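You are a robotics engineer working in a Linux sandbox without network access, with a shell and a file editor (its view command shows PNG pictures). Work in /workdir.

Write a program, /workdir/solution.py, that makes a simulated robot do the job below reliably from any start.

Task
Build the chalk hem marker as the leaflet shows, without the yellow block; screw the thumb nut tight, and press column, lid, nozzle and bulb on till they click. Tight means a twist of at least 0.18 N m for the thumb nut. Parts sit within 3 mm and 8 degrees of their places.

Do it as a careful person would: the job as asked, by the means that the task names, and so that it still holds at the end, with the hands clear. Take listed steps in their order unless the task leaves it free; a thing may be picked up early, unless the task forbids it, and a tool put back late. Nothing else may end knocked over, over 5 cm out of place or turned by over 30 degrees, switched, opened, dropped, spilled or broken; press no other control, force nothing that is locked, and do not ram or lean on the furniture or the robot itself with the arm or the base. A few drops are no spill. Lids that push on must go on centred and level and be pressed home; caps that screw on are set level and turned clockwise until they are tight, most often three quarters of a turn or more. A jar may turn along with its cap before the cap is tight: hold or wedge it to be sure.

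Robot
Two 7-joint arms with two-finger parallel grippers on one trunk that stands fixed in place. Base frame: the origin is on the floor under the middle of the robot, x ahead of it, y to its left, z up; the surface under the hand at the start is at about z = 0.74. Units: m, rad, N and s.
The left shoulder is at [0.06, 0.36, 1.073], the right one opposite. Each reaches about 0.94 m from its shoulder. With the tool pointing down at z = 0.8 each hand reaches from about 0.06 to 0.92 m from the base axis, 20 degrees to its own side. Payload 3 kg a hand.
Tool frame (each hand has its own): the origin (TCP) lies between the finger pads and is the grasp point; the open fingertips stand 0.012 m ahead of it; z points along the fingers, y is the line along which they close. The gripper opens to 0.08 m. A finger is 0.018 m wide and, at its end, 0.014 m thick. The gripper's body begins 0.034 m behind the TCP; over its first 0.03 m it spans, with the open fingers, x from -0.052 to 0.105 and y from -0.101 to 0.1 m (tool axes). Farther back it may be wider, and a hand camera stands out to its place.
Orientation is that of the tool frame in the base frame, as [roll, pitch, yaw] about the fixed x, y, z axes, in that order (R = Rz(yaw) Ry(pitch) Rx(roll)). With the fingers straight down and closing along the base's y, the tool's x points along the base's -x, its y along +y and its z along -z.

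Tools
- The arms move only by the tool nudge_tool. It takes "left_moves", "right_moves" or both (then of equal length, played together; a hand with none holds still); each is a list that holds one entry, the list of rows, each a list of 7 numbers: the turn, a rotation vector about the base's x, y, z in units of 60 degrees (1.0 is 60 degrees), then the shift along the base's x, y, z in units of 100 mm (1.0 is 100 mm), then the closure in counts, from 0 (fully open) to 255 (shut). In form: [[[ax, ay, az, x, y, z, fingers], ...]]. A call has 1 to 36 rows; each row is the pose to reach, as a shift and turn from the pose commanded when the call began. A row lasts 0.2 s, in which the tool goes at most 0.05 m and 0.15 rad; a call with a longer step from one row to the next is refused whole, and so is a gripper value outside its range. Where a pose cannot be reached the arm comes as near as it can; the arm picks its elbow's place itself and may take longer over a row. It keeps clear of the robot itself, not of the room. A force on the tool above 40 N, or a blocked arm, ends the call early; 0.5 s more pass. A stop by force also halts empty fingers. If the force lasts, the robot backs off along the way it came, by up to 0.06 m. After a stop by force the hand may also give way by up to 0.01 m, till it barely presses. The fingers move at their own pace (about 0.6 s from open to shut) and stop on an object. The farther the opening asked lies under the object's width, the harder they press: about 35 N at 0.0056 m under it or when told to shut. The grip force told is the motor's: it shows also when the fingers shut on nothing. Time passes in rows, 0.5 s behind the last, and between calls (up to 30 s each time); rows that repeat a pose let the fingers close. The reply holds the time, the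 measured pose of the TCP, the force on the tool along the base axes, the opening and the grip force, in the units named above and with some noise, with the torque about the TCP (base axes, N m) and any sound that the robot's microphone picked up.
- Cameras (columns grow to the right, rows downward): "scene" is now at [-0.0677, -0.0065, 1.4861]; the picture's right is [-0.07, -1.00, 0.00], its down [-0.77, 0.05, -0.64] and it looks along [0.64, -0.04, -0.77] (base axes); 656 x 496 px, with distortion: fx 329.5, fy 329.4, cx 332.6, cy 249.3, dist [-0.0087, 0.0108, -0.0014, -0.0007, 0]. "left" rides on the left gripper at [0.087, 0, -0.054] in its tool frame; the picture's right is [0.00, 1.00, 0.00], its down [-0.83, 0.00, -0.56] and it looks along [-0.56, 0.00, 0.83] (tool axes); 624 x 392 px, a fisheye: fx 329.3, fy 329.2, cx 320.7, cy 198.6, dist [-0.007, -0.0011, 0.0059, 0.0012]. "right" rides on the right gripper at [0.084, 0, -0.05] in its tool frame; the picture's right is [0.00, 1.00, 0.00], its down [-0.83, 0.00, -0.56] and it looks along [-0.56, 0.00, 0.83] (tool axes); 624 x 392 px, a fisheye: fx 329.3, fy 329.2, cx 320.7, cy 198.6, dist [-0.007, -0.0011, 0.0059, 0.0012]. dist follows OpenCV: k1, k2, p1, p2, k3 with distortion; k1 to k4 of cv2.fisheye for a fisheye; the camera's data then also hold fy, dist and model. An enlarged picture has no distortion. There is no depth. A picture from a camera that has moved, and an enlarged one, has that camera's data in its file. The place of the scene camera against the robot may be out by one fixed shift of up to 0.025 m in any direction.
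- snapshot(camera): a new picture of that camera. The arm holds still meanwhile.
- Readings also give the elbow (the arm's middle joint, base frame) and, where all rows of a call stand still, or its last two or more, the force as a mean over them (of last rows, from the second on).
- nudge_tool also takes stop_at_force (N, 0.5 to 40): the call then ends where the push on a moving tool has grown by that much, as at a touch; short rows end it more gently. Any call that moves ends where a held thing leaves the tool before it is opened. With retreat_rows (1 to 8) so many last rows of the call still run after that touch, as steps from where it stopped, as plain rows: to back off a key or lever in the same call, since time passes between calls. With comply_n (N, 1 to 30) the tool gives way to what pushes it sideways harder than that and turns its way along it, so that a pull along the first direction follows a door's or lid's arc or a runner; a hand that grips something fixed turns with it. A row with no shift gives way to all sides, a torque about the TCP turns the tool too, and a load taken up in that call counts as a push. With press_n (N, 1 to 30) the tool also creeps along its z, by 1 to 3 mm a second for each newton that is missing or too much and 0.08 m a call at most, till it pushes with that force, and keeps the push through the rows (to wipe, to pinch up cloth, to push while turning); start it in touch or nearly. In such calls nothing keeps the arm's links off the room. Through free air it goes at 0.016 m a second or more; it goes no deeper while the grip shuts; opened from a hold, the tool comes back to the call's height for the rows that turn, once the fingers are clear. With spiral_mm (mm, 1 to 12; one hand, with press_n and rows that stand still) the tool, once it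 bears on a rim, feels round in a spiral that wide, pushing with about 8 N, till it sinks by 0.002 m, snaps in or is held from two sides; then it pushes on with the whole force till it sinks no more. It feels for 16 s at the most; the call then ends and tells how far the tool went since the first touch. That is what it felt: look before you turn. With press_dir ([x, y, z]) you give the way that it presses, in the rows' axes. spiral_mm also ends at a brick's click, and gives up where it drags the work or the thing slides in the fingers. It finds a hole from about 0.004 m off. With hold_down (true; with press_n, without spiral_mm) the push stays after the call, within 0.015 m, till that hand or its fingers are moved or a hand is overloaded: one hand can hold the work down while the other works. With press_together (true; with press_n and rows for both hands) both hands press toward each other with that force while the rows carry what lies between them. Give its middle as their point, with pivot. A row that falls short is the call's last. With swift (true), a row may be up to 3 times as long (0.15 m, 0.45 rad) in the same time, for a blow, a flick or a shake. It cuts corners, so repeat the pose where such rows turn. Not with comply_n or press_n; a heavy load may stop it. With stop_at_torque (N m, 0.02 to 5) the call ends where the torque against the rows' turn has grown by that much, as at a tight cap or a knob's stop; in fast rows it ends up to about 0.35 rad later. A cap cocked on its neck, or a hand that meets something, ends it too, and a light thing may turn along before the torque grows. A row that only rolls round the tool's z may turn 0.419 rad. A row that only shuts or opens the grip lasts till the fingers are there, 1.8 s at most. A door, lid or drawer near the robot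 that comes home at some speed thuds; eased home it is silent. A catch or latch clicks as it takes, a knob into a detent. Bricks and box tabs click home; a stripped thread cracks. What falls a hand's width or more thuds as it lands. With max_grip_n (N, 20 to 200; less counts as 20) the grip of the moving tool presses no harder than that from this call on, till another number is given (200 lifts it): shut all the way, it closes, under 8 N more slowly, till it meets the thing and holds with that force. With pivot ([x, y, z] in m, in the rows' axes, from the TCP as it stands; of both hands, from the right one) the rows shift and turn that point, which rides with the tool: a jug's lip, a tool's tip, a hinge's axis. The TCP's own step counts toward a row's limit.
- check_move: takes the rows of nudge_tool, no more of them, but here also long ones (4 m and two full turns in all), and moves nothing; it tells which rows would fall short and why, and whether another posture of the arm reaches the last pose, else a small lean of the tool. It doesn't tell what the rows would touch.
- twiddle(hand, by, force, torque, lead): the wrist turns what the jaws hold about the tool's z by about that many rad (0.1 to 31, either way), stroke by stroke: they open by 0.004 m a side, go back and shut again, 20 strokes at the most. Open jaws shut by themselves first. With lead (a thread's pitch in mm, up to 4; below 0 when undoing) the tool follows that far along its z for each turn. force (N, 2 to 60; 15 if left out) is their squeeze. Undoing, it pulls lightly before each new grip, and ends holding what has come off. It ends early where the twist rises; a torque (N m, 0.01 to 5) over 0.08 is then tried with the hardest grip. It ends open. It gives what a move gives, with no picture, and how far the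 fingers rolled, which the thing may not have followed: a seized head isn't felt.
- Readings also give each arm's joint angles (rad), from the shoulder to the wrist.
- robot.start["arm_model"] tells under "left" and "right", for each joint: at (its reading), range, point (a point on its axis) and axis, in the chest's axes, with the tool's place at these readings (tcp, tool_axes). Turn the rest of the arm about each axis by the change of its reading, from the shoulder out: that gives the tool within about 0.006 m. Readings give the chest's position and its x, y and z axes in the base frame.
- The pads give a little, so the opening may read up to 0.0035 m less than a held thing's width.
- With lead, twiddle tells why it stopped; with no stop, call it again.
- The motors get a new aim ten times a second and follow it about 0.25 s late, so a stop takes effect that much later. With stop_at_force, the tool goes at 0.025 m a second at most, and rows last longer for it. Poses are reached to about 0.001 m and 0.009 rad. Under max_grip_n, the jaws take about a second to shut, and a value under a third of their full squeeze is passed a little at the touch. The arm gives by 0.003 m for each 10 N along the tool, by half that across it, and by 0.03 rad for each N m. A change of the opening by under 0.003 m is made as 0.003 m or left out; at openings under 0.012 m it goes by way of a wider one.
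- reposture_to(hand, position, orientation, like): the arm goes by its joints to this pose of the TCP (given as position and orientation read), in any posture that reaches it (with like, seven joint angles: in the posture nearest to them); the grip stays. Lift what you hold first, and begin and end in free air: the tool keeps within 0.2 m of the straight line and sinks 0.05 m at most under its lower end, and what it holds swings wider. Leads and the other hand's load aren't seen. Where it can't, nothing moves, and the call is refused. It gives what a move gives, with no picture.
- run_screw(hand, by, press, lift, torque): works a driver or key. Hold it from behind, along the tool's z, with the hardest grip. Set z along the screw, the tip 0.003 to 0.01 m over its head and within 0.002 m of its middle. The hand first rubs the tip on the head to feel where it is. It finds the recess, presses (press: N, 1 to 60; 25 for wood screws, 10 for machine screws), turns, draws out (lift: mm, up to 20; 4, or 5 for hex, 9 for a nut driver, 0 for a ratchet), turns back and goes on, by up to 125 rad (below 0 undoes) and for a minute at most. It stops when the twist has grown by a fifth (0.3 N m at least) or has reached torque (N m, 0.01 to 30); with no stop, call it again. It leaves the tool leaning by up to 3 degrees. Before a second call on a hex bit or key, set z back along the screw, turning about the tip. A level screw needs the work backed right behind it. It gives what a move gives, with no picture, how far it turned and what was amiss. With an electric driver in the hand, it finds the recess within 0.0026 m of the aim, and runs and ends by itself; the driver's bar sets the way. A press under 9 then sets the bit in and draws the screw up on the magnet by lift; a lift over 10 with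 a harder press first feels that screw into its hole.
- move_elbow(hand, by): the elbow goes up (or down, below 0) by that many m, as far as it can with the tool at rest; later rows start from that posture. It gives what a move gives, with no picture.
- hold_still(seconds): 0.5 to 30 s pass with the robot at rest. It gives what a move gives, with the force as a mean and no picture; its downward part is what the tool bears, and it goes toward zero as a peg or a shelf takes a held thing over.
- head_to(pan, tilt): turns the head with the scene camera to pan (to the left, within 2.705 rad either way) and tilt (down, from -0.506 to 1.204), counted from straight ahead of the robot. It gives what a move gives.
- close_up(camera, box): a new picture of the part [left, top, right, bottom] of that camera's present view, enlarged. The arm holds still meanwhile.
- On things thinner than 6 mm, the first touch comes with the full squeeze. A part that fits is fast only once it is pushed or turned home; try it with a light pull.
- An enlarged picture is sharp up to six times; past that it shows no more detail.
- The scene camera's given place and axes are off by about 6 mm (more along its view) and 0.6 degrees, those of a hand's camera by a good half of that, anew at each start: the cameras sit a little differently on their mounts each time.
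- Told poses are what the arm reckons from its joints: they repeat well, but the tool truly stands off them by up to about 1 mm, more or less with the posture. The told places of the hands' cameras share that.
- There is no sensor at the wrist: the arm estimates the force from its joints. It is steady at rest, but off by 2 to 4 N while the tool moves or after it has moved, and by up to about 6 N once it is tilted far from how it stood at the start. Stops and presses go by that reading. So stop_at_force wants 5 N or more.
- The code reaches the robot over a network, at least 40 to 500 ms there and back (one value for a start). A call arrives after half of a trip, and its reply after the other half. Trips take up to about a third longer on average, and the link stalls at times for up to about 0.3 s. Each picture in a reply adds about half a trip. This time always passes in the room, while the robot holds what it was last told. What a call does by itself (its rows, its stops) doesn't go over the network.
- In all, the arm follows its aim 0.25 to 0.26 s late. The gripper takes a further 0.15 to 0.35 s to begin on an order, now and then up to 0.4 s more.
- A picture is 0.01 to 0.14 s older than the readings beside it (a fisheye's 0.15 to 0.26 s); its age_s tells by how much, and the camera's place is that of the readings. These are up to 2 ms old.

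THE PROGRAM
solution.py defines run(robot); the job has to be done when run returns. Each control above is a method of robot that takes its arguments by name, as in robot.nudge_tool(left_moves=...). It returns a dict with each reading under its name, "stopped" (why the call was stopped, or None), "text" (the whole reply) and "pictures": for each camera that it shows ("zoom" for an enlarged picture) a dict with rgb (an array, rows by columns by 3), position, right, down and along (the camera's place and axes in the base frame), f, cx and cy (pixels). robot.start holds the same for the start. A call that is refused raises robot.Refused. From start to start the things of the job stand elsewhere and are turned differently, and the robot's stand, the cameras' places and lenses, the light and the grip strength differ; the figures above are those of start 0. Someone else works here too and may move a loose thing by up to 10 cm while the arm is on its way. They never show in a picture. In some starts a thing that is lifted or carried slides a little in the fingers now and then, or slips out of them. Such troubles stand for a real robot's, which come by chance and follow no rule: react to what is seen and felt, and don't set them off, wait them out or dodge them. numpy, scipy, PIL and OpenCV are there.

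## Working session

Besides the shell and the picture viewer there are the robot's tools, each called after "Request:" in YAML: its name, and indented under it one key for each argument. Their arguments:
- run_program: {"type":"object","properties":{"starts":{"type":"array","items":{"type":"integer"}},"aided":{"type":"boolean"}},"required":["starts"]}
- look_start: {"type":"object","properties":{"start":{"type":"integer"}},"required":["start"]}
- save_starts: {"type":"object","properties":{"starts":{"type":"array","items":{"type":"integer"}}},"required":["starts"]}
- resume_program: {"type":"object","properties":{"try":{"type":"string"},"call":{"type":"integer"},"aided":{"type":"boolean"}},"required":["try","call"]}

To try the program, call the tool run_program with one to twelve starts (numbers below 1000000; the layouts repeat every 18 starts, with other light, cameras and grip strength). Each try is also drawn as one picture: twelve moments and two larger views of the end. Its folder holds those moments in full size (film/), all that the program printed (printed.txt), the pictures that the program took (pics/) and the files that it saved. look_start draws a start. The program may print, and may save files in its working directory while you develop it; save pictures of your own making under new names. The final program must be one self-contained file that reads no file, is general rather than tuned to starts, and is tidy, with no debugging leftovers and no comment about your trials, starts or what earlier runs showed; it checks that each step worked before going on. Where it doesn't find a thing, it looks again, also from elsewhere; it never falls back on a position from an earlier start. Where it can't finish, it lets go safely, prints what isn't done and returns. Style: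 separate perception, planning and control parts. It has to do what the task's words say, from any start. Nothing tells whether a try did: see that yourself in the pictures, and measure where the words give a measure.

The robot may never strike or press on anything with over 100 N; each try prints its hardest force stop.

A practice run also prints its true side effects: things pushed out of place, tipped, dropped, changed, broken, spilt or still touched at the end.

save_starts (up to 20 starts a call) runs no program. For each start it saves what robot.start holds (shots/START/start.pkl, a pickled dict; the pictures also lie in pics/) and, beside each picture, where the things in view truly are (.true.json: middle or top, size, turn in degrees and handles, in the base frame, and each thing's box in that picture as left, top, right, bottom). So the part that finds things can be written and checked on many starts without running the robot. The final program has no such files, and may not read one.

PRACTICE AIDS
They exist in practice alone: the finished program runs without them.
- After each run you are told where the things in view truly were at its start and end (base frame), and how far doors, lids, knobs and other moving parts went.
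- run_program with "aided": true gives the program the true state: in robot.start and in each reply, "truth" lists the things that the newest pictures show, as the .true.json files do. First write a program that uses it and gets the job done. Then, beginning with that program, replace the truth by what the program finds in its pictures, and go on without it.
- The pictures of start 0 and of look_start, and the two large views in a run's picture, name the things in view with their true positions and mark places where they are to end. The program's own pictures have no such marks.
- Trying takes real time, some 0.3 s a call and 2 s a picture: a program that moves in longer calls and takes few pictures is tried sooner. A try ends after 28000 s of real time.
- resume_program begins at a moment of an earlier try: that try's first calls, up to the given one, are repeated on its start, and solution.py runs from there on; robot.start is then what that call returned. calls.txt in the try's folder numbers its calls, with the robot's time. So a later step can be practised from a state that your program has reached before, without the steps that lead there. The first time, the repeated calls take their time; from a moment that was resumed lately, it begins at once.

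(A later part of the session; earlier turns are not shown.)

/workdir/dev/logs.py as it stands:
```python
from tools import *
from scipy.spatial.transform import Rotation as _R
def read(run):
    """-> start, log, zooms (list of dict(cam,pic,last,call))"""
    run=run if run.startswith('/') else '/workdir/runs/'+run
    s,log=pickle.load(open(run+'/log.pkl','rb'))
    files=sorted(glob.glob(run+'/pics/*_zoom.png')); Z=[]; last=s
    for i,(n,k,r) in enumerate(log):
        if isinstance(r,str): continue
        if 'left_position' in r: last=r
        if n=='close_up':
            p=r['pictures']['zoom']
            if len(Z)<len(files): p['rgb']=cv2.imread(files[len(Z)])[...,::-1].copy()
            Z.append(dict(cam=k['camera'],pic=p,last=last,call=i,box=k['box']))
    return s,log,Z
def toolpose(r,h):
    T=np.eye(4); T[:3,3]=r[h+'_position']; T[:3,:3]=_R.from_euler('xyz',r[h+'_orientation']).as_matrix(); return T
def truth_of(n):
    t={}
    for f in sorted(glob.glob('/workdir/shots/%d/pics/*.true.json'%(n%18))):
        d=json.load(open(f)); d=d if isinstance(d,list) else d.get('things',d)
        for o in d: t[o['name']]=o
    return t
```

```bash
cd /workdir && cat src/80_look.py dev/tail.py
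```

```text
# =============================================================================
# Looking: cameras taken to where they see what is wanted
# =============================================================================

def box_points(middle, half):
    return middle + np.array(list(itertools.product((-1, 1), repeat=3))) * half


def levelled(board):
    return frame((*board[:2, 3], BOARD_TOP), turn(heading(board) * Z))


class Lookout:
    """Keeps the world up to date."""

    def __init__(self, rig):
        self.rig, self.world = rig, rig.world

    def overview(self):
        """A sharp view of the whole table from the scene camera."""
        self.rig.park()
        regions = [box_points((0.125, 0, 0), (0.375, 0.5, 0)) + np.repeat([0, 0.28], 4)[:, None] * Z]
        regions += [box_points((x, y, 0), (0.15, 0.17, 0)) for x in (-0.12, 0.12) for y in (0.33, 0, -0.33)]
        view = mosaic([self.rig.scene.picture(np.eye(4), carry(self.world.board, region), 2) for region in regions])
        view.grey = self.rig.scene.grey = board_grey(view, self.world)
        return view

    def survey(self):
        """Finds the board, the leaflet and the parts, and brings the three cameras to agree."""
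        world, scene = self.world, self.rig.scene
        self.rig.park()
        rough = find_board(scene.picture(np.eye(4), box_points((0.62, 0, BOARD_TOP), (0.32, 0.62, 0)))).pose
        world.move(levelled(rough) @ inverse(world.board))
        view = self.overview()
        board = find_board(view).pose
        world.move(levelled(board) @ inverse(world.board))
        scene.mount = view.mount = world.board @ inverse(board) @ scene.mount
        world.poses["leaflet"] = find_leaflet(view, world)[0]
        find_parts(view, world, list(SYMMETRY), world.board[:3, 3])
        if "base" not in world.poses:
            raise Trouble("the base is not in sight")
        self.register()

    def register(self):
        """Calibrates the hands' cameras, and moves the world to where they see the base and the board."""
        world, views = self.world, []
        for arm in self.rig.arms.values():
            self.view_from(world.middle("base"), 0.27, ["base"], [view.camera[:3, 2] for view in views], arm=arm)
            wide = arm.picture(carry(world.board, box_points((0, 0, 0), (0.17, 0.41, 0))))
            arm.camera.grey = wide.grey = board_grey(wide, world)
            self.calibrate(arm)
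            wide.mount = arm.camera.mount
            close = arm.picture(box_points(world.middle("base"), (0.11, 0.11, 0.01)))
            views += [wide, close]
        found = locate("base", close, world)
        if not found:
            raise Trouble("the hands do not see the base")
        slack = [3 * MM] * 3 + [0.1 * DEG, 0.1 * DEG, 2 * DEG]
        base = fit_pose(SHAPES["base"], frame(found.pose[:3, 3], turn(heading(found.pose) * Z)),
                        views[1::2], slack, world.screens(["base"])).pose
        motion = frame(base[:3, 3] - world.poses["base"][:3, 3])
        motion[2, 3] = base[2, 3] - world.board[2, 3]
        board = fit_pose(BOARD, motion @ world.board, [without_lines(view, 5) for view in views[::2]],
                         [1 * MM] * 3 + [0.1 * DEG, 0.1 * DEG, 1 * DEG], world.bodies(), 6 * MM, pivot=carry(inverse(world.board), base[:3, 3])).pose
        motion = turned(motion, turn((heading(board) - heading(world.board)) * Z), base[:3, 3])
        world.move(motion)
        world.poses["base"] = frame(base[:3, 3], turn(heading(base) * Z))
        self.rig.scene.mount = motion @ self.rig.scene.mount

    def calibrate(self, arm):
        views = [arm.picture(carry(arm.tool, box_points((0, y, 0.002), (0.012, 0.012, 0.012))), 14) for y in (-0.045, 0.045)]
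        for view in views:
            view.tool, view.hand_bodies = np.eye(4), []
        fit = calibrate_mount(views)
        NOTE(f"{arm.hand} camera: support {fit.support:.2f}", ((inverse(arm.camera.told) @ fit.pose)[:3, 3] / MM).round(1))
        arm.camera.mount = fit.pose

    def refresh(self):
        """Finds the marker and the loose parts anew; what has not moved keeps its finer pose."""
        world, view = self.world, self.overview()
        bare = world.without(set(SYMMETRY) - set(world.built))
        base = Finder(view, bare.without(["base"]), world.middle("base")).again("base", world.poses["base"])
        if base.score < SURE:
            other = locate("base", view, world.without(set(SYMMETRY) - {"base"}))
            base = other if other and other.score > base.score else base
        if base.score > SIGHTED and apart("base", base.pose, world.poses["base"]) > 4 * MM:
            world.correct("base", base.pose)
        loose = [name for name in SYMMETRY if name not in world.built]
        before, trusted = {name: world.poses.pop(name) for name in loose if name in world.poses}, set(loose) - world.doubtful
        found = find_parts(view, world, loose, world.board[:3, 3])
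        for name, pose in before.items():
            if name in found and apart(name, found[name].pose, pose) < 5 * MM and name in trusted:
                world.poses[name] = pose
                world.doubtful.discard(name)
            elif name not in found and hidden(view.camera[:3, 3], carry(pose, SHAPES[name].probes), world.bodies()).mean() > 0.3:
                world.poses[name] = pose
                world.doubtful.add(name)
        NOTE("refresh", round(base.score, 2), {name: (round(s.score, 2), name in before and round(apart(name, s.pose, before[name]) / MM)) for name, s in found.items()}, "missing", [name for name in loose if name not in world.poses])
        DRAW(view, world.bodies(), "refresh")

    def search(self, name):
        """Looks for a part that the scene camera does not show: round the marker, then all over the table."""
        world = self.world
        spots = [world.middle("base")] * 3 + list(carry(world.board, [(x, y, 0) for y in (0.2, 0.42, -0.2, -0.42, 0)
                                                                      for x in (-0.07, 0.2)]))
        sides = []
        for k, spot in enumerate(spots):
            try:
                arm = self.view_from(spot, 0.26, list(world.poses), sides if k < 3 else (), (40 if k < 3 else 25) * DEG)
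            except Trouble:
                continue
            view = arm.picture(box_points(spot, (0.17, 0.17, 0)))
            sides.append(view.camera[:3, 2])
            missing = [other for other in SYMMETRY if other not in world.poses]
            found = find_parts(view, world, missing, spot)
            NOTE("search", {other: round(s.score, 2) for other, s in found.items()})
            DRAW(view, world.bodies(), "search")
            if name in found:
                world.doubtful.add(name)
                return
        raise Trouble(f"the {name} is nowhere to be seen")

    def close_view(self, arm, name):
        return arm.picture(box_points(self.world.middle(name), np.array([1, 1, 0.4]) * (SHAPES[name].radius + 0.02)), 0)

    def study(self, name):
        """Looks at a loose part from two sides, to be sure of how it lies."""
        world, views, guesses = self.world, [], []
        for _ in range(2):
            arm = self.view_from(world.middle(name), 0.13 + SHAPES[name].radius, [name],
                                 [view.camera[:3, 2] for view in views], 40 * DEG)
            views.append(self.close_view(arm, name))
            sighting = locate(name, views[-1], world)
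            if sighting:
                world.poses[name] = sighting.pose
                guesses.append(sighting.pose)
        pairs = [[fit_freely(name, guess, view, world) for view in views] for guess in guesses]
        pair = max(pairs, key=lambda pair: sum(sighting.score for sighting in pair), default=[])
        NOTE("study", name, [[(round(s.score, 2), round(angle_between(s.pose[:3, 2], Z) / DEG)) for s in pair] for pair in pairs], pair and DELTA(pair[0].pose, pair[1].pose))
        for view, s in zip(views, pair):
            DRAW(view, [(SHAPES[name], s.pose)], f"study {name} {s.score:.2f}")
        if not pair or max(sighting.score for sighting in pair) < 0.5:
            del world.poses[name]
            raise Trouble(f"the {name} is not where it seemed to be")
        best, other = sorted(pair, key=lambda sighting: -sighting.score)
        agree = other.score > 0.5 and apart(name, best.pose, other.pose) < 5 * MM
        world.poses[name] = midway(name, best.pose, other.pose) if agree else best.pose
        world.doubtful.discard(name)

    def inspect(self, arm, name):
        """Measures a loose part and its neighbours from where the hand is."""
        world, shape, before = self.world, SHAPES[name], self.world.poses[name]
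        view = self.close_view(arm, name)
        sighting = locate(name, view, world)
        NOTE("inspect", name, sighting and (round(sighting.score, 2), ((sighting.middle - world.middle(name)) / MM).round(1), round(angle_between(sighting.pose[:3, 2], Z) / DEG, 1)))
        if not sighting:
            DRAW(view, world.bodies(), f"{name} gone")
            del world.poses[name]
            raise Trouble(f"the {name} is not where it was")
        world.poses[name] = pose = sighting.pose
        rest = lying_flat(name, pose, world)
        if rest is not None:
            world.poses[name] = anchored(settled(name, pose), rest, shape.middle, view)
        elif apart(name, pose, before) < 5 * MM:
            world.poses[name] = anchored(pose, before, shape.middle, view, None)
        else:
            world.doubtful.add(name)
        DRAW(view, world.bodies(), f"{name} {sighting.score:.2f}")
        near = [other for other in SYMMETRY if other in world.poses and other not in world.built + [name]
                and np.linalg.norm(world.middle(other) - world.middle(name)) < SHAPES[other].radius + 0.07]
        if near:
            view = arm.picture(np.concatenate([carry(world.poses[other], SHAPES[other].corners) for other in near]), 25)
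            for other in near:
                seen = Finder(view, world.without([other]), world.middle(other)).again(other, world.poses[other])
                if seen.score > SURE:
                    world.poses[other] = seen.pose

    def sight_held(self, arm, name):
        """Measures how a part sits between the fingers; tells whether it shows there."""
        shape, hold = arm.cargo
        core = shape.corners[np.linalg.norm(shape.corners[:, :2], axis=1) < 0.04]
        view = arm.picture(carry(arm.tool @ hold, core), 22)
        held = fit_held(name, hold, view, self.world.screens())
        NOTE("held", name, round(held.support, 2), DELTA(hold, held.pose))
        DRAW(view, [(shape, view.tool @ held.pose)], f"{name} {held.support:.2f}")
        if held.support > SIGHTED:
            arm.cargo = shape, held.pose
        return held.support > SIGHTED

    def sight_seat(self, arm, step, hover):
        """Measures a held part and what takes it, from near a pose that hovers over its seat."""
        world, guides = self.world, guide_spots(step, self.world)
        spots = np.concatenate(list(guides.values()))
        self.rig.go(arm, plan_sight(arm.model, arm.camera.mount, hover, spots, Obstacles(world), world.bodies(guides),
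                                    arm.gap, arm.cargo))
        if not self.sight_held(arm, step.name):
            raise Trouble(f"the {step.name} does not show between the fingers")
        view = arm.picture(np.r_[spots, spots - 0.02 * Z], 25)
        view.hand_bodies.append((arm.cargo[0], view.tool @ arm.cargo[1]))
        for name, points in guides.items():
            guide = fit_built(name, world.poses[name], points.mean(0), view, world.screens([name]))
            NOTE("guide", name, round(guide.support, 2), guide.count, DELTA(world.poses[name], guide.pose))
            if guide.support < SIGHTED:
                DRAW(view, world.bodies(), f"{name} gone")
                raise Trouble(f"the {name} is not where it was")
            if name == next(iter(guides)):
                world.correct(name, guide.pose)
            world.poses[name] = guide.pose
        DRAW(view, world.bodies(), f"guide {guide.support:.2f}")

    def check_seat(self, arm, step):
        """Whether a part that was let go sits in its place, as seen from where the hand is."""
        world, shape = self.world, SHAPES[step.name]
        seat = world.poses[step.name]
        view = arm.picture(carry(seat, shape.corners), 25)
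        slack = [1 * MM, 1 * MM, 2 * MM, 2 * DEG, 2 * DEG, 0.01 * DEG if step.symmetry == ROUND else 3 * DEG]
        fit = fit_pose(shape, seat, [view], slack, world.screens([step.name]), 2.5 * MM)
        score = rate(step.name, fit.pose, view, world.screens([step.name]))
        NOTE("seated", step.name, round(fit.support, 2), round(score, 2), fit.count, DELTA(seat, fit.pose))
        DRAW(view, world.bodies([step.name]) + [(shape, fit.pose)], f"{step.name} seated {fit.support:.2f}")
        found = anchored(fit.pose, seat, shape.middle, view)
        if (score < SIGHTED or np.linalg.norm((found - seat)[:2, 3]) > 4 * MM or abs((fit.pose - seat)[2, 3]) > 4 * MM
                or angle_between(fit.pose[:3, 2], Z) > 6 * DEG):
            return False
        world.poses[step.name] = turned(found, swing(found[:3, 2], Z), carry(found, shape.middle))
        world.poses[step.name][2, 3] = seat[2, 3]
        return True

    def view_from(self, target, distance, subjects, avoid=(), slant=34 * DEG, arm=None):
        """Takes a hand to where its camera sees a target on the subjects; gives its arm."""
        first = arm or self.rig.arm_for(target)
        for arm in [first] + [other for other in self.rig.arms.values() if other is not first and arm is None]:
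            pose = plan_view(arm.model, arm.camera.mount, arm.tool, target, distance, Obstacles(self.world),
                             self.world.bodies(subjects), OPEN, avoid, slant)
            if pose is not None:
                arm.opening = OPEN
                self.rig.go(arm, pose)
                return arm
        raise Trouble(f"no hand has a view of the {subjects[0]}")




# ---- development only ----
import pickle as _pickle, time as _time, traceback as _tb
class _Recorder:
    def __init__(s, robot):
        s._r=robot; s.start=robot.start; s.Refused=robot.Refused; s.log=[]; s.base=0; s.t0=_time.time()
    def __getattr__(s,name):
        f=getattr(s._r,name)
        def g(**k):
            try: r=f(**k)
            except s.Refused as e:
                s.log.append((name,k,str(e))); raise
            q=dict(r); q['pictures']={c:{a:b for a,b in p.items() if a!='rgb'} for c,p in r.get('pictures',{}).items()}
            s.log.append((name,k,q)); return r
        return g
_run=run
def run(robot):
    rec=_Recorder(robot)
    globals()['REC']=rec
    try: _run(rec)
    finally:
        _pickle.dump((rec.start,rec.log),open('log.pkl','wb'))
        print('real %.0f s, cpu %.0f s'%(_time.time()-rec.t0,_time.process_time()))
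_N=[0]
def NOTE(*a): print('[%d]'%(len(REC.log)+REC.base),*a,flush=True)
def DELTA(a,b):
    return 'd%s r%s'%(' '.join('%.1f'%v for v in (b-a)[:3,3]*1e3),' '.join('%.1f'%v for v in turn_vector(b[:3,:3]@a[:3,:3].T)/DEG))
def EXTRA(r): return {k:(v[:70] if isinstance(v,str) and k=='stopped' and 'force on the tool changed' in v else v) for k,v in r.items() if not k.startswith(('left_','right_','chest','head','pictures','text','clock','truth','stopped in','left joints','right joints')) and v is not None}
SOUND=EXTRA
def DRAW(view,bodies,label):
    im=np.ascontiguousarray(np.clip(view.image*1.2,0,255).astype(np.uint8))
    for i,(sh,T) in enumerate(bodies):
        if len(sh.edge_ends)<3 or sh is SHAPES['leaflet'] or not view.inside(view.project(carry(T,sh.probes))).any(): continue
        l=outline(sh,T,view,[b for j,b in enumerate(bodies) if j!=i],count=150)
        for q,r in zip(l.pixels,l.rim): cv2.circle(im,(int(q[0]*16),int(q[1]*16)),16,(0,255,0) if r else (255,0,255),-1,cv2.LINE_AA,4)
    im=np.ascontiguousarray(im[::-1,::-1]); cv2.putText(im,label,(5,28),0,.9,(255,255,0),2,cv2.LINE_AA)
    cv2.imwrite('d%03d_%d.jpg'%(len(REC.log)+REC.base,_N[0]),im[...,::-1]); _N[0]+=1
_do=Job.do
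def _do_marked(self,step):
    r=self.rig
    st=dict(start=r.link.robot.start,readings={k:v for k,v in r.link.readings.items() if k!='pictures'},board=r.world.board,poses=r.world.poses,built=r.world.built,doubtful=r.world.doubtful,scene=(r.scene.mount,r.scene.grey),
        arms={h:(a.camera.mount,a.camera.grey,a.aim,a.opening) for h,a in r.arms.items()},call=len(REC.log)+REC.base)
    if step.name in r.world.built: return
    if 1:
        _pickle.dump(st,open('cp_%s.pkl'%step.name.split()[0],'wb')); NOTE('=====',step.name,'t=%.0f'%r.link.readings['clock'])
    _do(self,step)
Job.do=_do_marked
def _RESUME_HOOK(job,st): pass
np.set_printoptions(legacy='1.25',suppress=True)
```

Request:
run_program:
  starts: [12,1]
  aided: true

```text
start 12: the program ran to its end; ended at 632 s after 246 calls; force stops 0; side effects: none; picture: runs/013_start12/film.png
truly, at the start (base frame, m): hem marker base middle [0.537, -0.036, 0.763], turned -88.0 degrees; blue gauge block middle [0.357, 0.218, 0.763], turned 162.0 degrees; red gauge block middle [0.43, 0.209, 0.756], turned -98.0 degrees; marker carriage middle [0.406, 0.11, 0.764], turned 177.0 degrees; top sleeve middle [0.568, 0.161, 0.76], turned -64.0 degrees; chalk jar middle [0.356, -0.09, 0.77], turned -13.0 degrees; chalk sieve middle [0.477, -0.243, 0.755], turned 72.0 degrees; feed pipe middle [0.355, -0.283, 0.759], turned -174.0 degrees; scale column middle [0.582, 0.116, 0.811], turned -88.0 degrees; thumb nut middle [0.549, 0.289, 0.754], turned 107.0 degrees; jar lid middle [0.383, -0.371, 0.756], turned 1.0 degrees; fan nozzle middle [0.597, -0.368, 0.76], turned -176.0 degrees; puffer bulb middle [0.625, -0.12, 0.766], turned 129.0 degrees; yellow gauge block middle [0.579, 0.206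, 0.759], turned -78.0 degrees; hem marker work board middle [0.497, -0.037, 0.75], turned -88.0 degrees; hem marker leaflet middle [0.812, 0.065, 0.873], turned -94.0 degrees
truly, at the end (base frame, m): hem marker base middle [0.542, -0.043, 0.763], turned -89.0 degrees; blue gauge block middle [0.554, -0.091, 0.795], turned 91.0 degrees; red gauge block middle [0.554, -0.091, 0.816], turned 1.0 degrees; marker carriage middle [0.543, -0.045, 0.837], turned -89.0 degrees; top sleeve middle [0.554, -0.091, 0.865], turned -179.0 degrees; chalk jar middle [0.356, -0.09, 0.77], turned -13.0 degrees; chalk sieve middle [0.478, -0.243, 0.755], turned 72.0 degrees; feed pipe middle [0.355, -0.283, 0.759], turned -174.0 degrees; scale column middle [0.555, -0.091, 0.826], turned -179.0 degrees; thumb nut middle [0.555, -0.091, 0.883], turned -140.0 degrees; jar lid middle [0.383, -0.371, 0.756], turned 1.0 degrees; fan nozzle middle [0.597, -0.368, 0.76], turned -176.0 degrees; puffer bulb middle [0.625, -0.121, 0.766], turned 128.0 degrees; hem marker work board middle [0.497, -0.037, 0.75], turned -88.0 degrees; yellow gauge block middle [0.579, 0.206, 0.759], turned -78.0 degrees; hem marker leaflet middle [0.812, 0.065, 0.873], turned -94.0 degrees
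he commanded pose is now the measured one', 'the left tool went since the first touch': [-0.0007, 0.0002, -0.0065]}
[130] twiddle d-0.5 -2.3 -1.6 r0.3 1.4 -24.9 {'fingers rolled': 13.003, 'strokes': 6}
[132] twiddle d-0.5 -1.7 -1.8 r1.5 1.5 54.9 {'stopped': 'the grip shut on nothing', 'fingers rolled': 11.17, 'strokes': 5}
Looking again: the nut did not get tight.
[141] refresh 0.86 {'yellow block': (0.95, 2), 'jar': (0.85, 0), 'nozzle': (0.83, 1), 'sieve': (0.83, 0), 'pipe': (0.83, 3), 'bulb': (0.73, 61)} missing ['nut', 'lid']
[143] search {'lid': 0.41}
[145] search {'nut': 0.56}
[149] study nut [] []
Looking again: the nut is not where it seemed to be.
[157] refresh 0.94 {'yellow block': (0.95, 2), 'jar': (0.85, 0), 'nozzle': (0.83, 1), 'sieve': (0.83, 0), 'pipe': (0.83, 0), 'bulb': (0.75, 8)} missing ['nut', 'lid']
[159] search {'lid': 0.38}
[161] search {'nut': 0.53}
[165] study nut [] []
Looking again: the nut is not where it seemed to be.
[173] refresh 0.95 {'yellow block': (0.95, 1), 'jar': (0.83, 0), 'pipe': (0.83, 0), 'sieve': (0.83, 0), 'nozzle': (0.82, 0), 'bulb': (0.74, 0)} missing ['nut', 'lid']
[175] search {'lid': 0.43}
[177] search {'nut': 0.53}
[181] study nut [] []
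Looking again: the nut is not where it seemed to be.
[189] refresh 0.94 {'yellow block': (0.95, 2), 'jar': (0.84, 0), 'sieve': (0.83, 0), 'pipe': (0.82, 0), 'nozzle': (0.82, 0), 'bulb': (0.72, 8)} missing ['nut', 'lid']
[191] search {'lid': 0.37}
[193] search {'nut': 0.51}
[197] study nut [] []
Looking again: the nut is not where it seemed to be.
[205] refresh 0.94 {'yellow block': (0.95, 1), 'jar': (0.84, 2), 'pipe': (0.84, 0), 'sieve': (0.83, 0), 'nozzle': (0.83, 1), 'bulb': (0.76, 8)} missing ['nut', 'lid']
[207] search {'lid': 0.44}
[209] search {'nut': 0.53}
[213] study nut [] []
Looking again: the nut is not where it seemed to be.
[222] refresh 0.94 {'yellow block': (0.95, 2), 'jar': (0.85, 2), 'nozzle': (0.84, 1), 'sieve': (0.83, 0), 'pipe': (0.83, 0), 'bulb': (0.73, 1)} missing ['nut', 'lid']
[224] search {'lid': 0.46}
[226] search {'nut': 0.55}
[230] study nut [] []
Looking again: the nut is not where it seemed to be.
[238] refresh 0.94 {'yellow block': (0.95, 1), 'jar': (0.85, 0), 'nozzle': (0.83, 0), 'sieve': (0.83, 0), 'bulb': (0.74, 0), 'pipe': (0.6, 1)} missing ['nut', 'lid']
[240] search {'lid': 0.39}
[242] search {'nut': 0.57}
[246] study nut [] []
Looking again: the nut is not where it seemed to be.
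Not done: the nut could not be fitted.
real 1201 s, cpu 83 s

start 1: the program ran to its end; ended at 996 s after 255 calls; force stops 0; side effects: none; picture: runs/013_start1/film.png
truly, at the start (base frame, m): hem marker base middle [0.682, 0.056, 0.763], turned -91.0 degrees; blue gauge block middle [0.468, 0.281, 0.758], turned 67.0 degrees; red gauge block middle [0.655, 0.438, 0.756], turned 74.0 degrees; marker carriage middle [0.519, 0.048, 0.764], turned 165.0 degrees; top sleeve middle [0.531, 0.24, 0.76], turned 8.0 degrees; chalk jar middle [0.568, -0.109, 0.77], turned -18.0 degrees; chalk sieve middle [0.719, -0.154, 0.755], turned -79.0 degrees; feed pipe middle [0.73, -0.27, 0.759], turned 29.0 degrees; scale column middle [0.735, 0.204, 0.811], turned -91.0 degrees; thumb nut middle [0.513, 0.419, 0.754], turned 20.0 degrees; jar lid middle [0.568, -0.231, 0.756], turned 179.0 degrees; fan nozzle middle [0.524, -0.28, 0.76], turned -173.0 degrees; puffer bulb middle [0.781, -0.1, 0.766], turned -110.0 degrees; yellow gauge block middle [0.737, 0.294, 0.759], turned -81.0 degrees; hem marker work board middle [0.642, 0.056, 0.75], turned -91.0 degrees
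truly, at the end (base frame, m): hem marker base middle [0.682, 0.055, 0.763], turned -93.0 degrees; blue gauge block middle [0.691, 0.006, 0.795], turned 178.0 degrees; red gauge block middle [0.691, 0.006, 0.816], turned -93.0 degrees; marker carriage middle [0.683, 0.053, 0.838], turned -94.0 degrees; top sleeve middle [0.691, 0.006, 0.864], turned -3.0 degrees; chalk jar middle [0.567, -0.109, 0.77], turned -18.0 degrees; chalk sieve middle [0.719, -0.154, 0.755], turned -79.0 degrees; feed pipe middle [0.73, -0.27, 0.759], turned 29.0 degrees; scale column middle [0.691, 0.006, 0.826], turned 177.0 degrees; thumb nut middle [0.691, 0.006, 0.88], turned -137.0 degrees; jar lid middle [0.568, -0.231, 0.756], turned 179.0 degrees; fan nozzle middle [0.523, -0.28, 0.76], turned -174.0 degrees; puffer bulb middle [0.781, -0.098, 0.766], turned -107.0 degrees; hem marker work board middle [0.642, 0.056, 0.75], turned -91.0 degrees; hem marker leaflet middle [0.952, 0.1, 0.873], turned -92.0 degrees
95 d-0.1 0.2 -0.1 r-0.1 0.2 7.0
[161] guide column 0.83 117 d0.1 -0.4 0.0 r-0.0 0.0 0.0
[164] down True d0.5 -0.3 13.2 r0.0 -0.0 0.1 [1.3, -0.1, 0.4] None
[165] feel d2.4 0.5 5.9 r0.0 -0.1 0.2 {'stopped': 'stopped in row 3 (left hand): it sank and bears again, or is held from two sides; the commanded pose is now the measured one', 'the left tool went since the first touch': [0.0018, 0.0009, -0.0071]}
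[170] twiddle d2.9 0.5 -1.0 r0.1 -0.8 -25.2 {'fingers rolled': 13.003, 'strokes': 5}
[172] twiddle d2.0 0.8 -0.8 r-0.4 -0.7 -50.1 {'fingers rolled': 13.003, 'strokes': 5}
[174] twiddle d2.0 0.7 -0.1 r-0.8 -0.1 105.4 {'fingers rolled': 13.003, 'strokes': 6}
[176] twiddle d1.8 0.2 0.3 r-0.1 -0.3 38.5 {'stopped': 'the twist at the wrist rose to the torque asked for', 'fingers rolled': 7.435, 'strokes': 5}
[178] twiddle d1.8 0.9 1.8 r-0.2 -0.0 51.5 {'fingers rolled': 12.374, 'strokes': 7}
[180] twiddle d0.8 -0.2 0.1 r-0.2 -0.1 44.1 {'stopped': 'the twist at the wrist rose to the torque asked for', 'fingers rolled': 9.529, 'strokes': 7}
[182] twiddle d0.7 -0.4 1.2 r0.1 -1.0 -15.9 {'fingers rolled': 8.395, 'strokes': 8}
[184] twiddle d0.3 -0.1 1.2 r-0.1 -1.0 -42.1 {'fingers rolled': 13.003, 'strokes': 6}
Looking again: the nut did not get tight.
[195] refresh 0.95 {'bulb': (0.94, 2), 'yellow block': (0.91, 0), 'lid': (0.91, 0), 'nozzle': (0.91, 1), 'pipe': (0.88, 0), 'jar': (0.86, 0), 'sieve': (0.83, 0)} missing ['nut']
[197] search {}
[199] search {'nut': 0.47}
[204] study nut [] []
Looking again: the nut is not where it seemed to be.
[212] refresh 0.96 {'bulb': (0.95, 1), 'yellow block': (0.91, 0), 'lid': (0.91, 0), 'nozzle': (0.91, 0), 'pipe': (0.88, 0), 'jar': (0.86, 0), 'sieve': (0.82, 0)} missing ['nut']
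[214] search {}
[216] search {'nut': 0.44}
[221] study nut [] []
Looking again: the nut is not where it seemed to be.
[229] refresh 0.96 {'bulb': (0.94, 1), 'yellow block': (0.91, 0), 'nozzle': (0.91, 0), 'lid': (0.89, 0), 'pipe': (0.88, 0), 'jar': (0.85, 0), 'sieve': (0.82, 0)} missing ['nut']
[231] search {}
[233] search {'nut': 0.48}
[238] study nut [] []
Looking again: the nut is not where it seemed to be.
[246] refresh 0.96 {'bulb': (0.94, 0), 'yellow block': (0.91, 0), 'nozzle': (0.9, 0), 'pipe': (0.89, 0), 'lid': (0.89, 0), 'jar': (0.85, 0), 'sieve': (0.81, 0)} missing ['nut']
[248] search {}
[250] search {'nut': 0.51}
[255] study nut [] []
Looking again: the nut is not where it seemed to be.
Not done: the nut could not be fitted.
real 1893 s, cpu 77 s
```

```bash
cd /workdir; cut -c1-200 runs/013_start12/printed.txt | sed -n 1,75p
```

```text
[14] left camera: support 0.67 [-1.7 -0.1 -0.6]
[20] right camera: support 0.64 [-2.2  1.1 11.9]
[21] ===== column t=36
[21] plan column left True 0.4 slant 0 0 tcp [  0.   0. 105.]
[24] inspect column (0.9, array([ 0.3, -0.2,  0.5]), 0.4)
[28] grasp column False 0.0136 30.8 d0.1 -0.4 0.1 r-0.1 0.3 0.2
[31] held column 0.94 d-0.4 0.3 -0.2 r-0.2 -0.2 0.1
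[32] guide base 0.89 59 d0.3 -0.3 0.0 r-0.0 0.0 -0.0
[36] down True d0.5 -0.2 1.5 r0.0 0.1 0.0 [-0.6, -0.1, 1.6] None
[37] press 22 d-1.3 -1.1 -1.7 r0.0 -0.2 -0.1 [-2.7, 1.4, 1.5] snap
[40] seated column 0.91 0.91 386 d0.2 0.9 1.8 r-0.0 0.0 -0.0
[40] ===== blue block t=76
[40] plan blue block left True 1.7 slant 33 33 tcp [ 1.6  0.  28.5]
[43] inspect blue block (0.77, array([-0.2, -0.7,  0.5]), 2.1)
[47] grasp blue block False 0.0254 30.8 d0.3 0.1 0.3 r0.1 0.3 0.0
[50] held blue block 0.85 d-0.2 0.1 -0.3 r-0.3 -0.4 -0.0
[51] guide column 0.99 113 d0.5 0.0 0.0 r-0.0 -0.0 0.0
[54] down True d-0.5 -0.4 90.7 r0.2 0.2 -0.2 [1.1, -1.5, 3.2] None
[55] feel d-1.0 -0.3 10.8 r0.4 -0.4 0.3 {'the left tool went since the first touch': [-0.0008, 0.0001, -0.0797]}
[58] seated blue block 0.96 0.96 230 d0.0 0.6 1.1 r0.5 -0.1 0.1
[58] ===== red block t=122
[58] plan red block left True 1.6 slant 11 12 tcp [-0.6  0.  16.9]
[60] inspect red block (0.9, array([ 0.2, -0.2,  0.3]), 0.5)
[64] grasp red block False 0.0257 31.3 d0.5 0.1 -0.4 r-0.3 0.0 -0.2
[67] held red block 0.79 d-0.5 -0.0 -0.6 r0.7 3.6 0.8
[68] guide column 0.58 169 d-0.4 0.2 0.0 r-0.0 0.0 -0.1
[71] down True d0.3 0.3 62.1 r-0.2 -0.0 -0.0 [0.3, -1.2, 0.5] None
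[72] feel d-0.9 -0.3 27.7 r0.4 -0.1 -0.0 {'stopped': 'stopped in row 3 (left hand): it sank and bears again, or is held from two sides; the commanded pose is now the measured one', 'the left tool went
[75] seated red block 0.96 0.93 255 d-0.2 1.4 -1.5 r2.3 0.1 0.4
[75] ===== carriage t=160
[75] plan carriage right True 1.1 slant 0 0 tcp [ 0.  0. 31.]
[78] inspect carriage (0.89, array([ 0.5, -0.1,  0.8]), 0.7)
[81] grasp carriage False 0.0277 30.8 d-0.5 -0.3 0.3 r-0.0 -0.3 0.4
[84] held carriage 0.65 d-0.5 0.1 -0.5 r-0.1 -0.2 0.2
[85] guide column 0.93 195 d-0.9 0.1 0.0 r0.0 0.0 0.2
[89] down False d0.1 0.3 4.5 r0.2 0.3 0.4 [-2.6, -0.7, 0.6] None
[92] seated carriage 0.77 0.73 355 d0.9 0.0 0.3 r-1.1 -0.2 -0.1
[92] ===== sleeve t=203
[92] plan sleeve left True 0.5 slant 1 0 tcp [ 0.  0. 19.]
[96] inspect sleeve (0.8, array([-0.1,  1.1, -1.4]), 1.5)
[100] grasp sleeve False 0.0238 31.2 d0.4 0.1 0.1 r-0.1 -0.2 -0.0
[103] held sleeve 0.8 d0.2 0.1 0.2 r-0.3 0.1 0.2
[104] guide column 0.95 186 d0.6 1.9 0.0 r-0.0 0.0 0.0
[107] down True d0.3 -0.5 18.2 r-0.1 -0.1 0.0 [-1.0, 1.0, 1.7] None
[108] feel d-0.3 -1.3 -0.4 r-0.2 0.0 0.1 {'stopped': 'stopped in row 3 (left hand): it sank and bears again, or is held from two sides; the commanded pose is now the measured one', 'the left tool went
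[111] seated sleeve 0.85 0.89 284 d0.8 -0.5 -0.3 r-0.9 -0.2 0.0
[111] ===== nut t=246
[111] plan nut left True 1.0 slant 0 0 tcp [ 0.  0. 14.]
[113] inspect nut (0.8, array([ 0.4,  0.6, -0.2]), 0.6)
[117] grasp nut False 0.0286 30.6 d-0.2 -0.6 -0.5 r0.0 -0.1 -0.0
[120] held nut 0.7 d-0.8 0.0 -1.1 r-0.2 -0.3 0.1
[121] guide column 0.85 126 d0.1 -0.2 0.0 r-0.0 -0.0 -0.0
[124] down True d-0.0 -0.3 13.0 r-0.3 -0.1 -0.3 [-0.8, -0.1, 0.4] None
[125] feel d-0.7 -0.1 6.5 r-0.1 -0.0 -0.3 {'stopped': 'stopped in row 3 (left hand): it sank and bears again, or is held from two sides; the commanded pose is now the measured one', 'the left tool wen
[130] twiddle d-0.5 -2.3 -1.6 r0.3 1.4 -24.9 {'fingers rolled': 13.003, 'strokes': 6}
[132] twiddle d-0.5 -1.7 -1.8 r1.5 1.5 54.9 {'stopped': 'the grip shut on nothing', 'fingers rolled': 11.17, 'strokes': 5}
Looking again: the nut did not get tight.
[141] refresh 0.86 {'yellow block': (0.95, 2), 'jar': (0.85, 0), 'nozzle': (0.83, 1), 'sieve': (0.83, 0), 'pipe': (0.83, 3), 'bulb': (0.73, 61)} missing ['nut', 'lid']
[143] search {'lid': 0.41}
[145] search {'nut': 0.56}
[149] study nut [] []
Looking again: the nut is not where it seemed to be.
[157] refresh 0.94 {'yellow block': (0.95, 2), 'jar': (0.85, 0), 'nozzle': (0.83, 1), 'sieve': (0.83, 0), 'pipe': (0.83, 0), 'bulb': (0.75, 8)} missing ['nut', 'lid']
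[159] search {'lid': 0.38}
[161] search {'nut': 0.53}
[165] study nut [] []
Looking again: the nut is not where it seemed to be.
[173] refresh 0.95 {'yellow block': (0.95, 1), 'jar': (0.83, 0), 'pipe': (0.83, 0), 'sieve': (0.83, 0), 'nozzle': (0.82, 0), 'bulb': (0.74, 0)} missing ['nut', 'lid']
[175] search {'lid': 0.43}
[177] search {'nut': 0.53}
[181] study nut [] []
Looking again: the nut is not where it seemed to be.
[189] refresh 0.94 {'yellow block': (0.95, 2), 'jar': (0.84, 0), 'sieve': (0.83, 0), 'pipe': (0.82, 0), 'nozzle': (0.82, 0), 'bulb': (0.72, 8)} missing ['nut', 'lid']
[191] search {'lid': 0.37}
[193] search {'nut': 0.51}
```

```bash
cd /workdir && cut -c1-200 runs/013_start1/printed.txt | sed -n 1,62p; ls runs/013_start1 | head -80 | tr '\n' ' '
```

```text
[14] left camera: support 0.62 [-1.1 -0.2  8.4]
[20] right camera: support 0.74 [-1.  -0.8 -0.6]
[21] ===== column t=35
[21] plan column left True 0.2 slant 0 0 tcp [  0.   0. 105.]
[24] inspect column (0.97, array([-0.5, -0.1,  0. ]), 0.3)
[27] grasp column False 0.0137 39.3 d0.5 -0.2 -0.3 r0.2 0.3 -0.0
[30] held column 0.94 d-0.7 -0.0 -0.4 r0.1 -0.2 -0.0
[31] guide base 0.89 65 d-0.5 -1.1 0.0 r-0.0 -0.0 -0.0
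[34] down True d0.6 0.0 2.0 r-0.1 -0.1 0.2 [-0.4, 1.4, 1.7] None
[35] press 22 d0.6 1.4 -1.4 r-0.2 0.1 0.1 [-2.0, 5.9, 0.9] snap
[38] seated column 0.93 0.93 393 d-0.1 0.1 0.4 r-0.0 0.3 0.0
[38] ===== blue block t=73
[43] study blue block [[(0.91, 23), (0.64, 23)], [(0.9, 23), (0.65, 23)]] d1.6 0.2 -0.9 r-0.3 -0.0 0.2
[43] plan blue block left True 1.2 slant 22 45 tcp [ 2.1  0.  25.1]
[45] inspect blue block (0.86, array([0.6, 0.3, 0.1]), 22.7)
[49] grasp blue block False 0.0256 39.2 d0.7 0.8 -0.0 r0.1 0.2 -0.1
[52] held blue block 0.86 d-0.3 0.1 -0.5 r0.0 -0.5 0.1
[53] guide column 0.95 254 d-0.1 1.1 0.0 r0.0 -0.0 0.3
[56] down False d0.8 -0.1 47.7 r0.1 0.2 -0.1 [1.2, 0.8, -0.9] None
[59] seated blue block 0.95 0.94 185 d0.3 -0.5 -1.3 r-1.2 -0.3 1.0
[59] ===== red block t=120
[64] study red block [[(0.92, 1), (0.83, 0)], [(0.92, 1), (0.85, 0)]] d-0.9 -1.8 0.7 r0.3 0.3 -0.1
[64] plan red block left True 0.9 slant 0 0 tcp [ 0.  0. 17.]
[67] inspect red block (0.87, array([-46.6, -43.1,   0.3]), 0.8)
[67] plan red block left True 0.9 slant 0 0 tcp [ 0.  0. 17.]
[69] inspect red block (0.95, array([ 0.5,  0. , -0.7]), 0.7)
[72] grasp red block False 0.0251 38.4 d0.2 0.4 0.2 r-0.1 0.1 0.1
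[76] held red block 0.86 d-0.0 0.1 -0.0 r0.3 0.1 0.2
[77] guide column 0.95 187 d0.2 -1.4 0.0 r-0.0 -0.0 -0.3
[80] down True d0.5 0.7 62.5 r0.2 0.1 0.3 [0.1, 0.2, 0.3] None
[81] feel d1.0 0.9 27.8 r0.1 -0.6 -0.0 {'stopped': 'stopped in row 3 (left hand): it sank and bears again, or is held from two sides; the commanded pose is now the measured one', 'the left tool went s
[84] seated red block 0.94 0.92 246 d-0.2 0.2 -0.5 r0.7 0.2 -0.2
[84] ===== carriage t=176
[88] study carriage [[(0.81, 0), (0.73, 1)], [(0.81, 0), (0.72, 1)]] d0.7 -0.9 -3.2 r0.4 -0.7 0.1
[88] plan carriage left True 0.8 slant 1 0 tcp [ 0.  0. 31.]
[91] inspect carriage (0.7, array([-0.2,  0.1, -0.2]), 1.8)
[94] grasp carriage False 0.0272 39.2 d0.5 0.3 0.4 r0.1 0.1 -0.2
[97] held carriage 0.52 d0.7 0.3 0.8 r-0.4 2.0 -0.5
[98] guide column 0.98 47 d0.0 0.2 0.0 r-0.0 0.0 -0.1
[101] down False d0.7 -0.1 4.5 r-0.0 -0.2 0.1 [1.1, 3.1, 1.0] None
[104] seated carriage 0.69 0.41 312 d-0.7 -0.1 0.6 r-1.9 0.1 0.2
[104] ===== sleeve t=228
[104] plan sleeve left True 0.2 slant 11 12 tcp [-0.6  0.  18.9]
[106] inspect sleeve (0.69, array([-1.6,  0.1,  1.1]), 0.9)
[109] grasp sleeve False 0.0232 38.9 d0.1 -0.1 -0.1 r-0.1 -0.1 -0.1
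[112] held sleeve 0.77 d3.0 0.1 -0.5 r0.2 2.8 0.3
[113] guide column 0.96 158 d-1.6 0.9 -0.0 r0.0 -0.0 0.1
[116] down True d0.5 -0.3 19.9 r-0.2 -0.2 -0.0 [1.5, 2.3, 0.5] None
[117] feel d2.6 -0.1 0.1 r-0.2 -1.2 0.0 {'stopped': 'stopped in row 3 (left hand): it sank and bears again, or is held from two sides; the commanded pose is now the measured one', 'the left tool went 
[120] seated sleeve 0.87 0.88 311 d1.0 -0.4 0.7 r-1.9 -1.6 -0.1
[120] ===== nut t=260
[120] plan nut left True 1.0 slant 13 12 tcp [ 0.6  0.  15.9]
[123] inspect nut (0.84, array([-1.4, -0.8, -0.4]), 0.3)
[126] grasp nut False 0.0287 38.9 d0.3 -0.0 -1.1 r-0.2 0.1 -0.0
Looking again: the part slipped out of the left hand.
[136] refresh 0.95 {'bulb': (0.94, 0), 'nut': (0.93, False), 'yellow block': (0.91, 0), 'lid': (0.91, 0), 'nozzle': (0.9, 0), 'pipe': (0.88, 0), 'jar': (0.85, 0), 'sieve': (0.82, 0)} missing []
[136] plan nut left True 1.1 slant 0 0 tcp [ 0.  0. 14.]
[138] inspect nut (0.9, array([-2.9, -2.1, -0.1]), 0.2)
[141] grasp nut False 0.0291 39.1 d-0.0 -0.5 -0.1 r0.3 -0.0 0.1
Looking again: the left hand was stopped on its way.
Looking again: the part slipped out of the left hand.
[152] refresh 0.95 {'bulb': (0.94, 2), 'yellow block': (0.91, 0), 'lid': (0.91, 0), 'nozzle': (0.9, 0), 'nut': (0.89, False), 'pipe': (0.88, 0), 'jar': (0.83, 0), 'sieve': (0.83, 0)} missing []
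calls.txt cp_blue.pkl cp_carriage.pkl cp_column.pkl cp_nut.pkl cp_red.pkl cp_sleeve.pkl d024_0.jpg d030_1.jpg d031_2.jpg d038_3.jpg d043_4.jpg d043_5.jpg d045_6.jpg d052_7.jpg d053_8.jpg d059_9.jpg d064_10.jpg d064_11.jpg d067_12.jpg d069_13.jpg d076_14.jpg d077_15.jpg d084_16.jpg d088_17.jpg d088_18.jpg d091_19.jpg d097_20.jpg d098_21.jpg d104_22.jpg d106_23.jpg d112_24.jpg d113_25.jpg d120_26.jpg d123_27.jpg d136_28.jpg d138_29.jpg d152_30.jpg d154_31.jpg d160_32.jpg d161_33.jpg d195_34.jpg d197_35.jpg d199_36.jpg d212_37.jpg d214_38.jpg d216_39.jpg d229_40.jpg d231_41.jpg d233_42.jpg d246_43.jpg d248_44.jpg d250_45.jpg film film.png log.pkl pics printed.txt solution.py # Notes (hem marker)
```

```bash
cd /workdir/dev && cat lg.py; python3 lg.py 013_start1 166 186 | cut -c1-420; python3 lg.py 013_start12 125 134 | cut -c1-420
```

```text
from logs import *
s,log=pickle.load(open(glob.glob('/workdir/runs/%s/log.pkl'%sys.argv[1])[0],'rb'))
a,b=(int(x) for x in sys.argv[2:4]) if len(sys.argv)>2 else (0,9999)
for i,(n,k,r) in enumerate(log,1):
    if not a<=i<=b or n=='close_up': continue
    if isinstance(r,str): print(i,n,'REFUSED',r); continue
    h=k.get('hand') or ('left' if 'left_moves' in k else 'right')
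    ex={x:v for x,v in r.items() if not x.startswith(('left_','right_','chest','head','pictures','text','clock','truth','stopped in','right joints','left joints')) and v is not None}
    print(i,n[:5],h[0],len(k.get(h+'_moves',[[]])[0]),{x:v for x,v in k.items() if 'moves' not in x and x!='hand'} or '','t%.1f'%r['clock'],r[h+'_position'],'F',r[h+'_wrist_force'],'M',r[h+'_ft_torque'],'gap',r[h+'_finger_gap'],r[h+'_finger_force'],np.round(r[h+'_joint angles'],1) if len(sys.argv)>4 else '',ex or '')
166 nudge l 2  t353.9 [0.6928, 0.0069, 0.8938] F [0.8, 2.2, 1.2] M [-0.3, 0.15, 0.08] gap 0.0369 0.0  
167 nudge l 7  t356.0 [0.6926, 0.0067, 0.932] F [-0.1, 0.2, 1.3] M [0.21, -0.1, 0.33] gap 0.0369 0.0  
168 nudge l 5  t357.7 [0.6907, 0.006, 0.9139] F [0.4, 1.5, 0.3] M [-0.05, -0.01, 0.25] gap 0.0448 0.0  
169 nudge l 8 {'stop_at_force': 8} t360.0 [0.6903, 0.0058, 0.8885] F [-1.0, 2.5, 0.5] M [-0.22, -0.08, 0.35] gap 0.0448 0.0  
170 twidd l 0 {'by': 13, 'force': 20, 'torque': 0.3, 'lead': 1.0} t413.3 [0.6933, 0.0068, 0.8877] F [0.5, 2.1, 0.9] M [-0.16, 0.06, 0.02] gap 0.0454 0.0  {'fingers rolled': 13.003, 'strokes': 5}
171 nudge l 1  t414.1 [0.6933, 0.0069, 0.8886] F [1.7, 0.4, -0.2] M [0.03, 0.18, -0.01] gap 0.0454 0.1  
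172 twidd l 0 {'by': 13, 'force': 20, 'torque': 0.3, 'lead': 1.0} t467.2 [0.6924, 0.0071, 0.8879] F [0.0, 1.3, 0.8] M [-0.1, 0.0, 0.09] gap 0.0452 0.1  {'fingers rolled': 13.003, 'strokes': 5}
173 nudge l 1  t468.1 [0.6922, 0.007, 0.8889] F [0.3, 0.1, 0.3] M [0.09, 0.07, 0.16] gap 0.0452 0.1  
174 twidd l 0 {'by': 13, 'force': 20, 'torque': 0.3, 'lead': 1.0} t531.7 [0.6924, 0.007, 0.8886] F [0.4, 1.0, 1.5] M [-0.11, 0.14, 0.04] gap 0.0454 0.1  {'fingers rolled': 13.003, 'strokes': 6}
175 nudge l 1  t532.6 [0.6924, 0.007, 0.8886] F [0.5, 1.0, 1.5] M [-0.07, 0.13, 0.06] gap 0.0454 0.0  
176 twidd l 0 {'by': 13, 'force': 20, 'torque': 0.3, 'lead': 1.0} t578.1 [0.6922, 0.0065, 0.889] F [0.2, 0.5, 0.2] M [0.0, -0.15, 0.15] gap 0.0462 0.1  {'stopped': 'the twist at the wrist rose to the torque asked for', 'fingers rolled': 7.435, 'strokes': 5}
177 nudge l 1  t579.0 [0.6921, 0.0065, 0.8889] F [0.2, 0.5, 0.3] M [0.02, -0.11, 0.16] gap 0.0462 0.1  
178 twidd l 0 {'by': 13, 'force': 20, 'torque': 0.3, 'lead': 1.0} t649.1 [0.6922, 0.0072, 0.8905] F [-1.0, 1.2, 0.8] M [-0.05, 0.03, 0.03] gap 0.0458 0.2  {'fingers rolled': 12.374, 'strokes': 7}
179 nudge l 1  t650.0 [0.6922, 0.0071, 0.8881] F [1.4, 0.3, 1.4] M [0.03, 0.27, 0.12] gap 0.0458 0.1  
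180 twidd l 0 {'by': 13, 'force': 20, 'torque': 0.3, 'lead': 1.0} t714.0 [0.6912, 0.0061, 0.8888] F [-0.2, 1.4, 0.9] M [-0.12, -0.03, 0.06] gap 0.0445 0.2  {'stopped': 'the twist at the wrist rose to the torque asked for', 'fingers rolled': 9.529, 'strokes': 7}
181 nudge l 1  t714.9 [0.6912, 0.0061, 0.8888] F [-0.2, 1.3, 0.9] M [-0.11, -0.01, 0.06] gap 0.0445 0.1  
182 twidd l 0 {'by': 13, 'force': 20, 'torque': 0.3, 'lead': 1.0} t781.7 [0.6911, 0.0059, 0.8899] F [0.6, 1.6, 0.0] M [-0.22, 0.02, 0.24] gap 0.0446 0.1  {'fingers rolled': 8.395, 'strokes': 8}
183 nudge l 1  t782.6 [0.691, 0.006, 0.889] F [-1.0, 1.3, -0.2] M [-0.14, -0.13, 0.27] gap 0.0446 0.0  
184 twidd l 0 {'by': 13, 'force': 20, 'torque': 0.3, 'lead': 1.0} t849.6 [0.6907, 0.0062, 0.8899] F [-0.3, 1.5, -0.3] M [0.0, -0.22, 0.19] gap 0.0441 0.0  {'fingers rolled': 13.003, 'strokes': 6}
185 nudge l 1  t850.5 [0.6909, 0.006, 0.8885] F [0.4, 1.0, 1.1] M [-0.01, -0.15, 0.24] gap 0.0441 0.1  
186 nudge l 7  t852.6 [0.6905, 0.0062, 0.9286] F [1.9, 0.4, 0.2] M [0.0, 0.28, 0.19] gap 0.0441 0.0  
125 nudge l 3 {'press_n': 10, 'press_dir': [0, 0, -1], 'spiral_mm': 4} t272.9 [0.5499, -0.0814, 0.8925] F [-0.5, -0.4, 1.3] M [0.08, -0.35, 0.06] gap 0.0286 30.8  {'stopped': 'stopped in row 3 (left hand): it sank and bears again, or is held from two sides; the commanded pose is now the measured one', 'the left tool went since the first touch': [-0.0007, 0.0002, -0.0065]}
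126 nudge l 2  t274.7 [0.5499, -0.0814, 0.8925] F [-0.4, 0.3, 1.1] M [0.08, -0.35, 0.05] gap 0.0366 0.1  
127 nudge l 7  t276.8 [0.5496, -0.0814, 0.9296] F [0.0, -0.3, -0.1] M [0.13, -0.07, 0.13] gap 0.0366 0.0  
128 nudge l 5  t278.6 [0.5507, -0.082, 0.9133] F [0.6, 0.1, 0.4] M [0.18, -0.17, 0.19] gap 0.0446 0.2  
129 nudge l 8 {'stop_at_force': 8} t280.9 [0.5505, -0.0815, 0.8878] F [-0.3, -0.1, -0.2] M [-0.1, -0.18, 0.28] gap 0.0446 0.0  
130 twidd l 0 {'by': 13, 'force': 20, 'torque': 0.3, 'lead': 1.0} t337.3 [0.5501, -0.0839, 0.8865] F [-0.3, -0.6, 1.1] M [0.02, -0.31, 0.13] gap 0.0449 0.1  {'fingers rolled': 13.003, 'strokes': 6}
131 nudge l 1  t338.2 [0.55, -0.084, 0.8877] F [-0.6, -0.5, 1.2] M [-0.02, -0.3, 0.08] gap 0.0449 0.0  
132 twidd l 0 {'by': 13, 'force': 20, 'torque': 0.3, 'lead': 1.0} t391.6 [0.5501, -0.0833, 0.8863] F [0.0, 0.3, 0.2] M [-0.04, -0.12, 0.15] gap 0.029 17.5  {'stopped': 'the grip shut on nothing', 'fingers rolled': 11.17, 'strokes': 5}
133 nudge l 7  t393.7 [0.5498, -0.0837, 0.9255] F [1.3, -0.6, -1.1] M [0.09, -0.03, -0.12] gap 0.0292 0.0  
134 nudge l 17  t397.9 [0.43, 0.5402, 1.0395] F [0.4, -0.8, 0.6] M [0.06, -0.14, 0.11] gap 0.0292 0.1  
```

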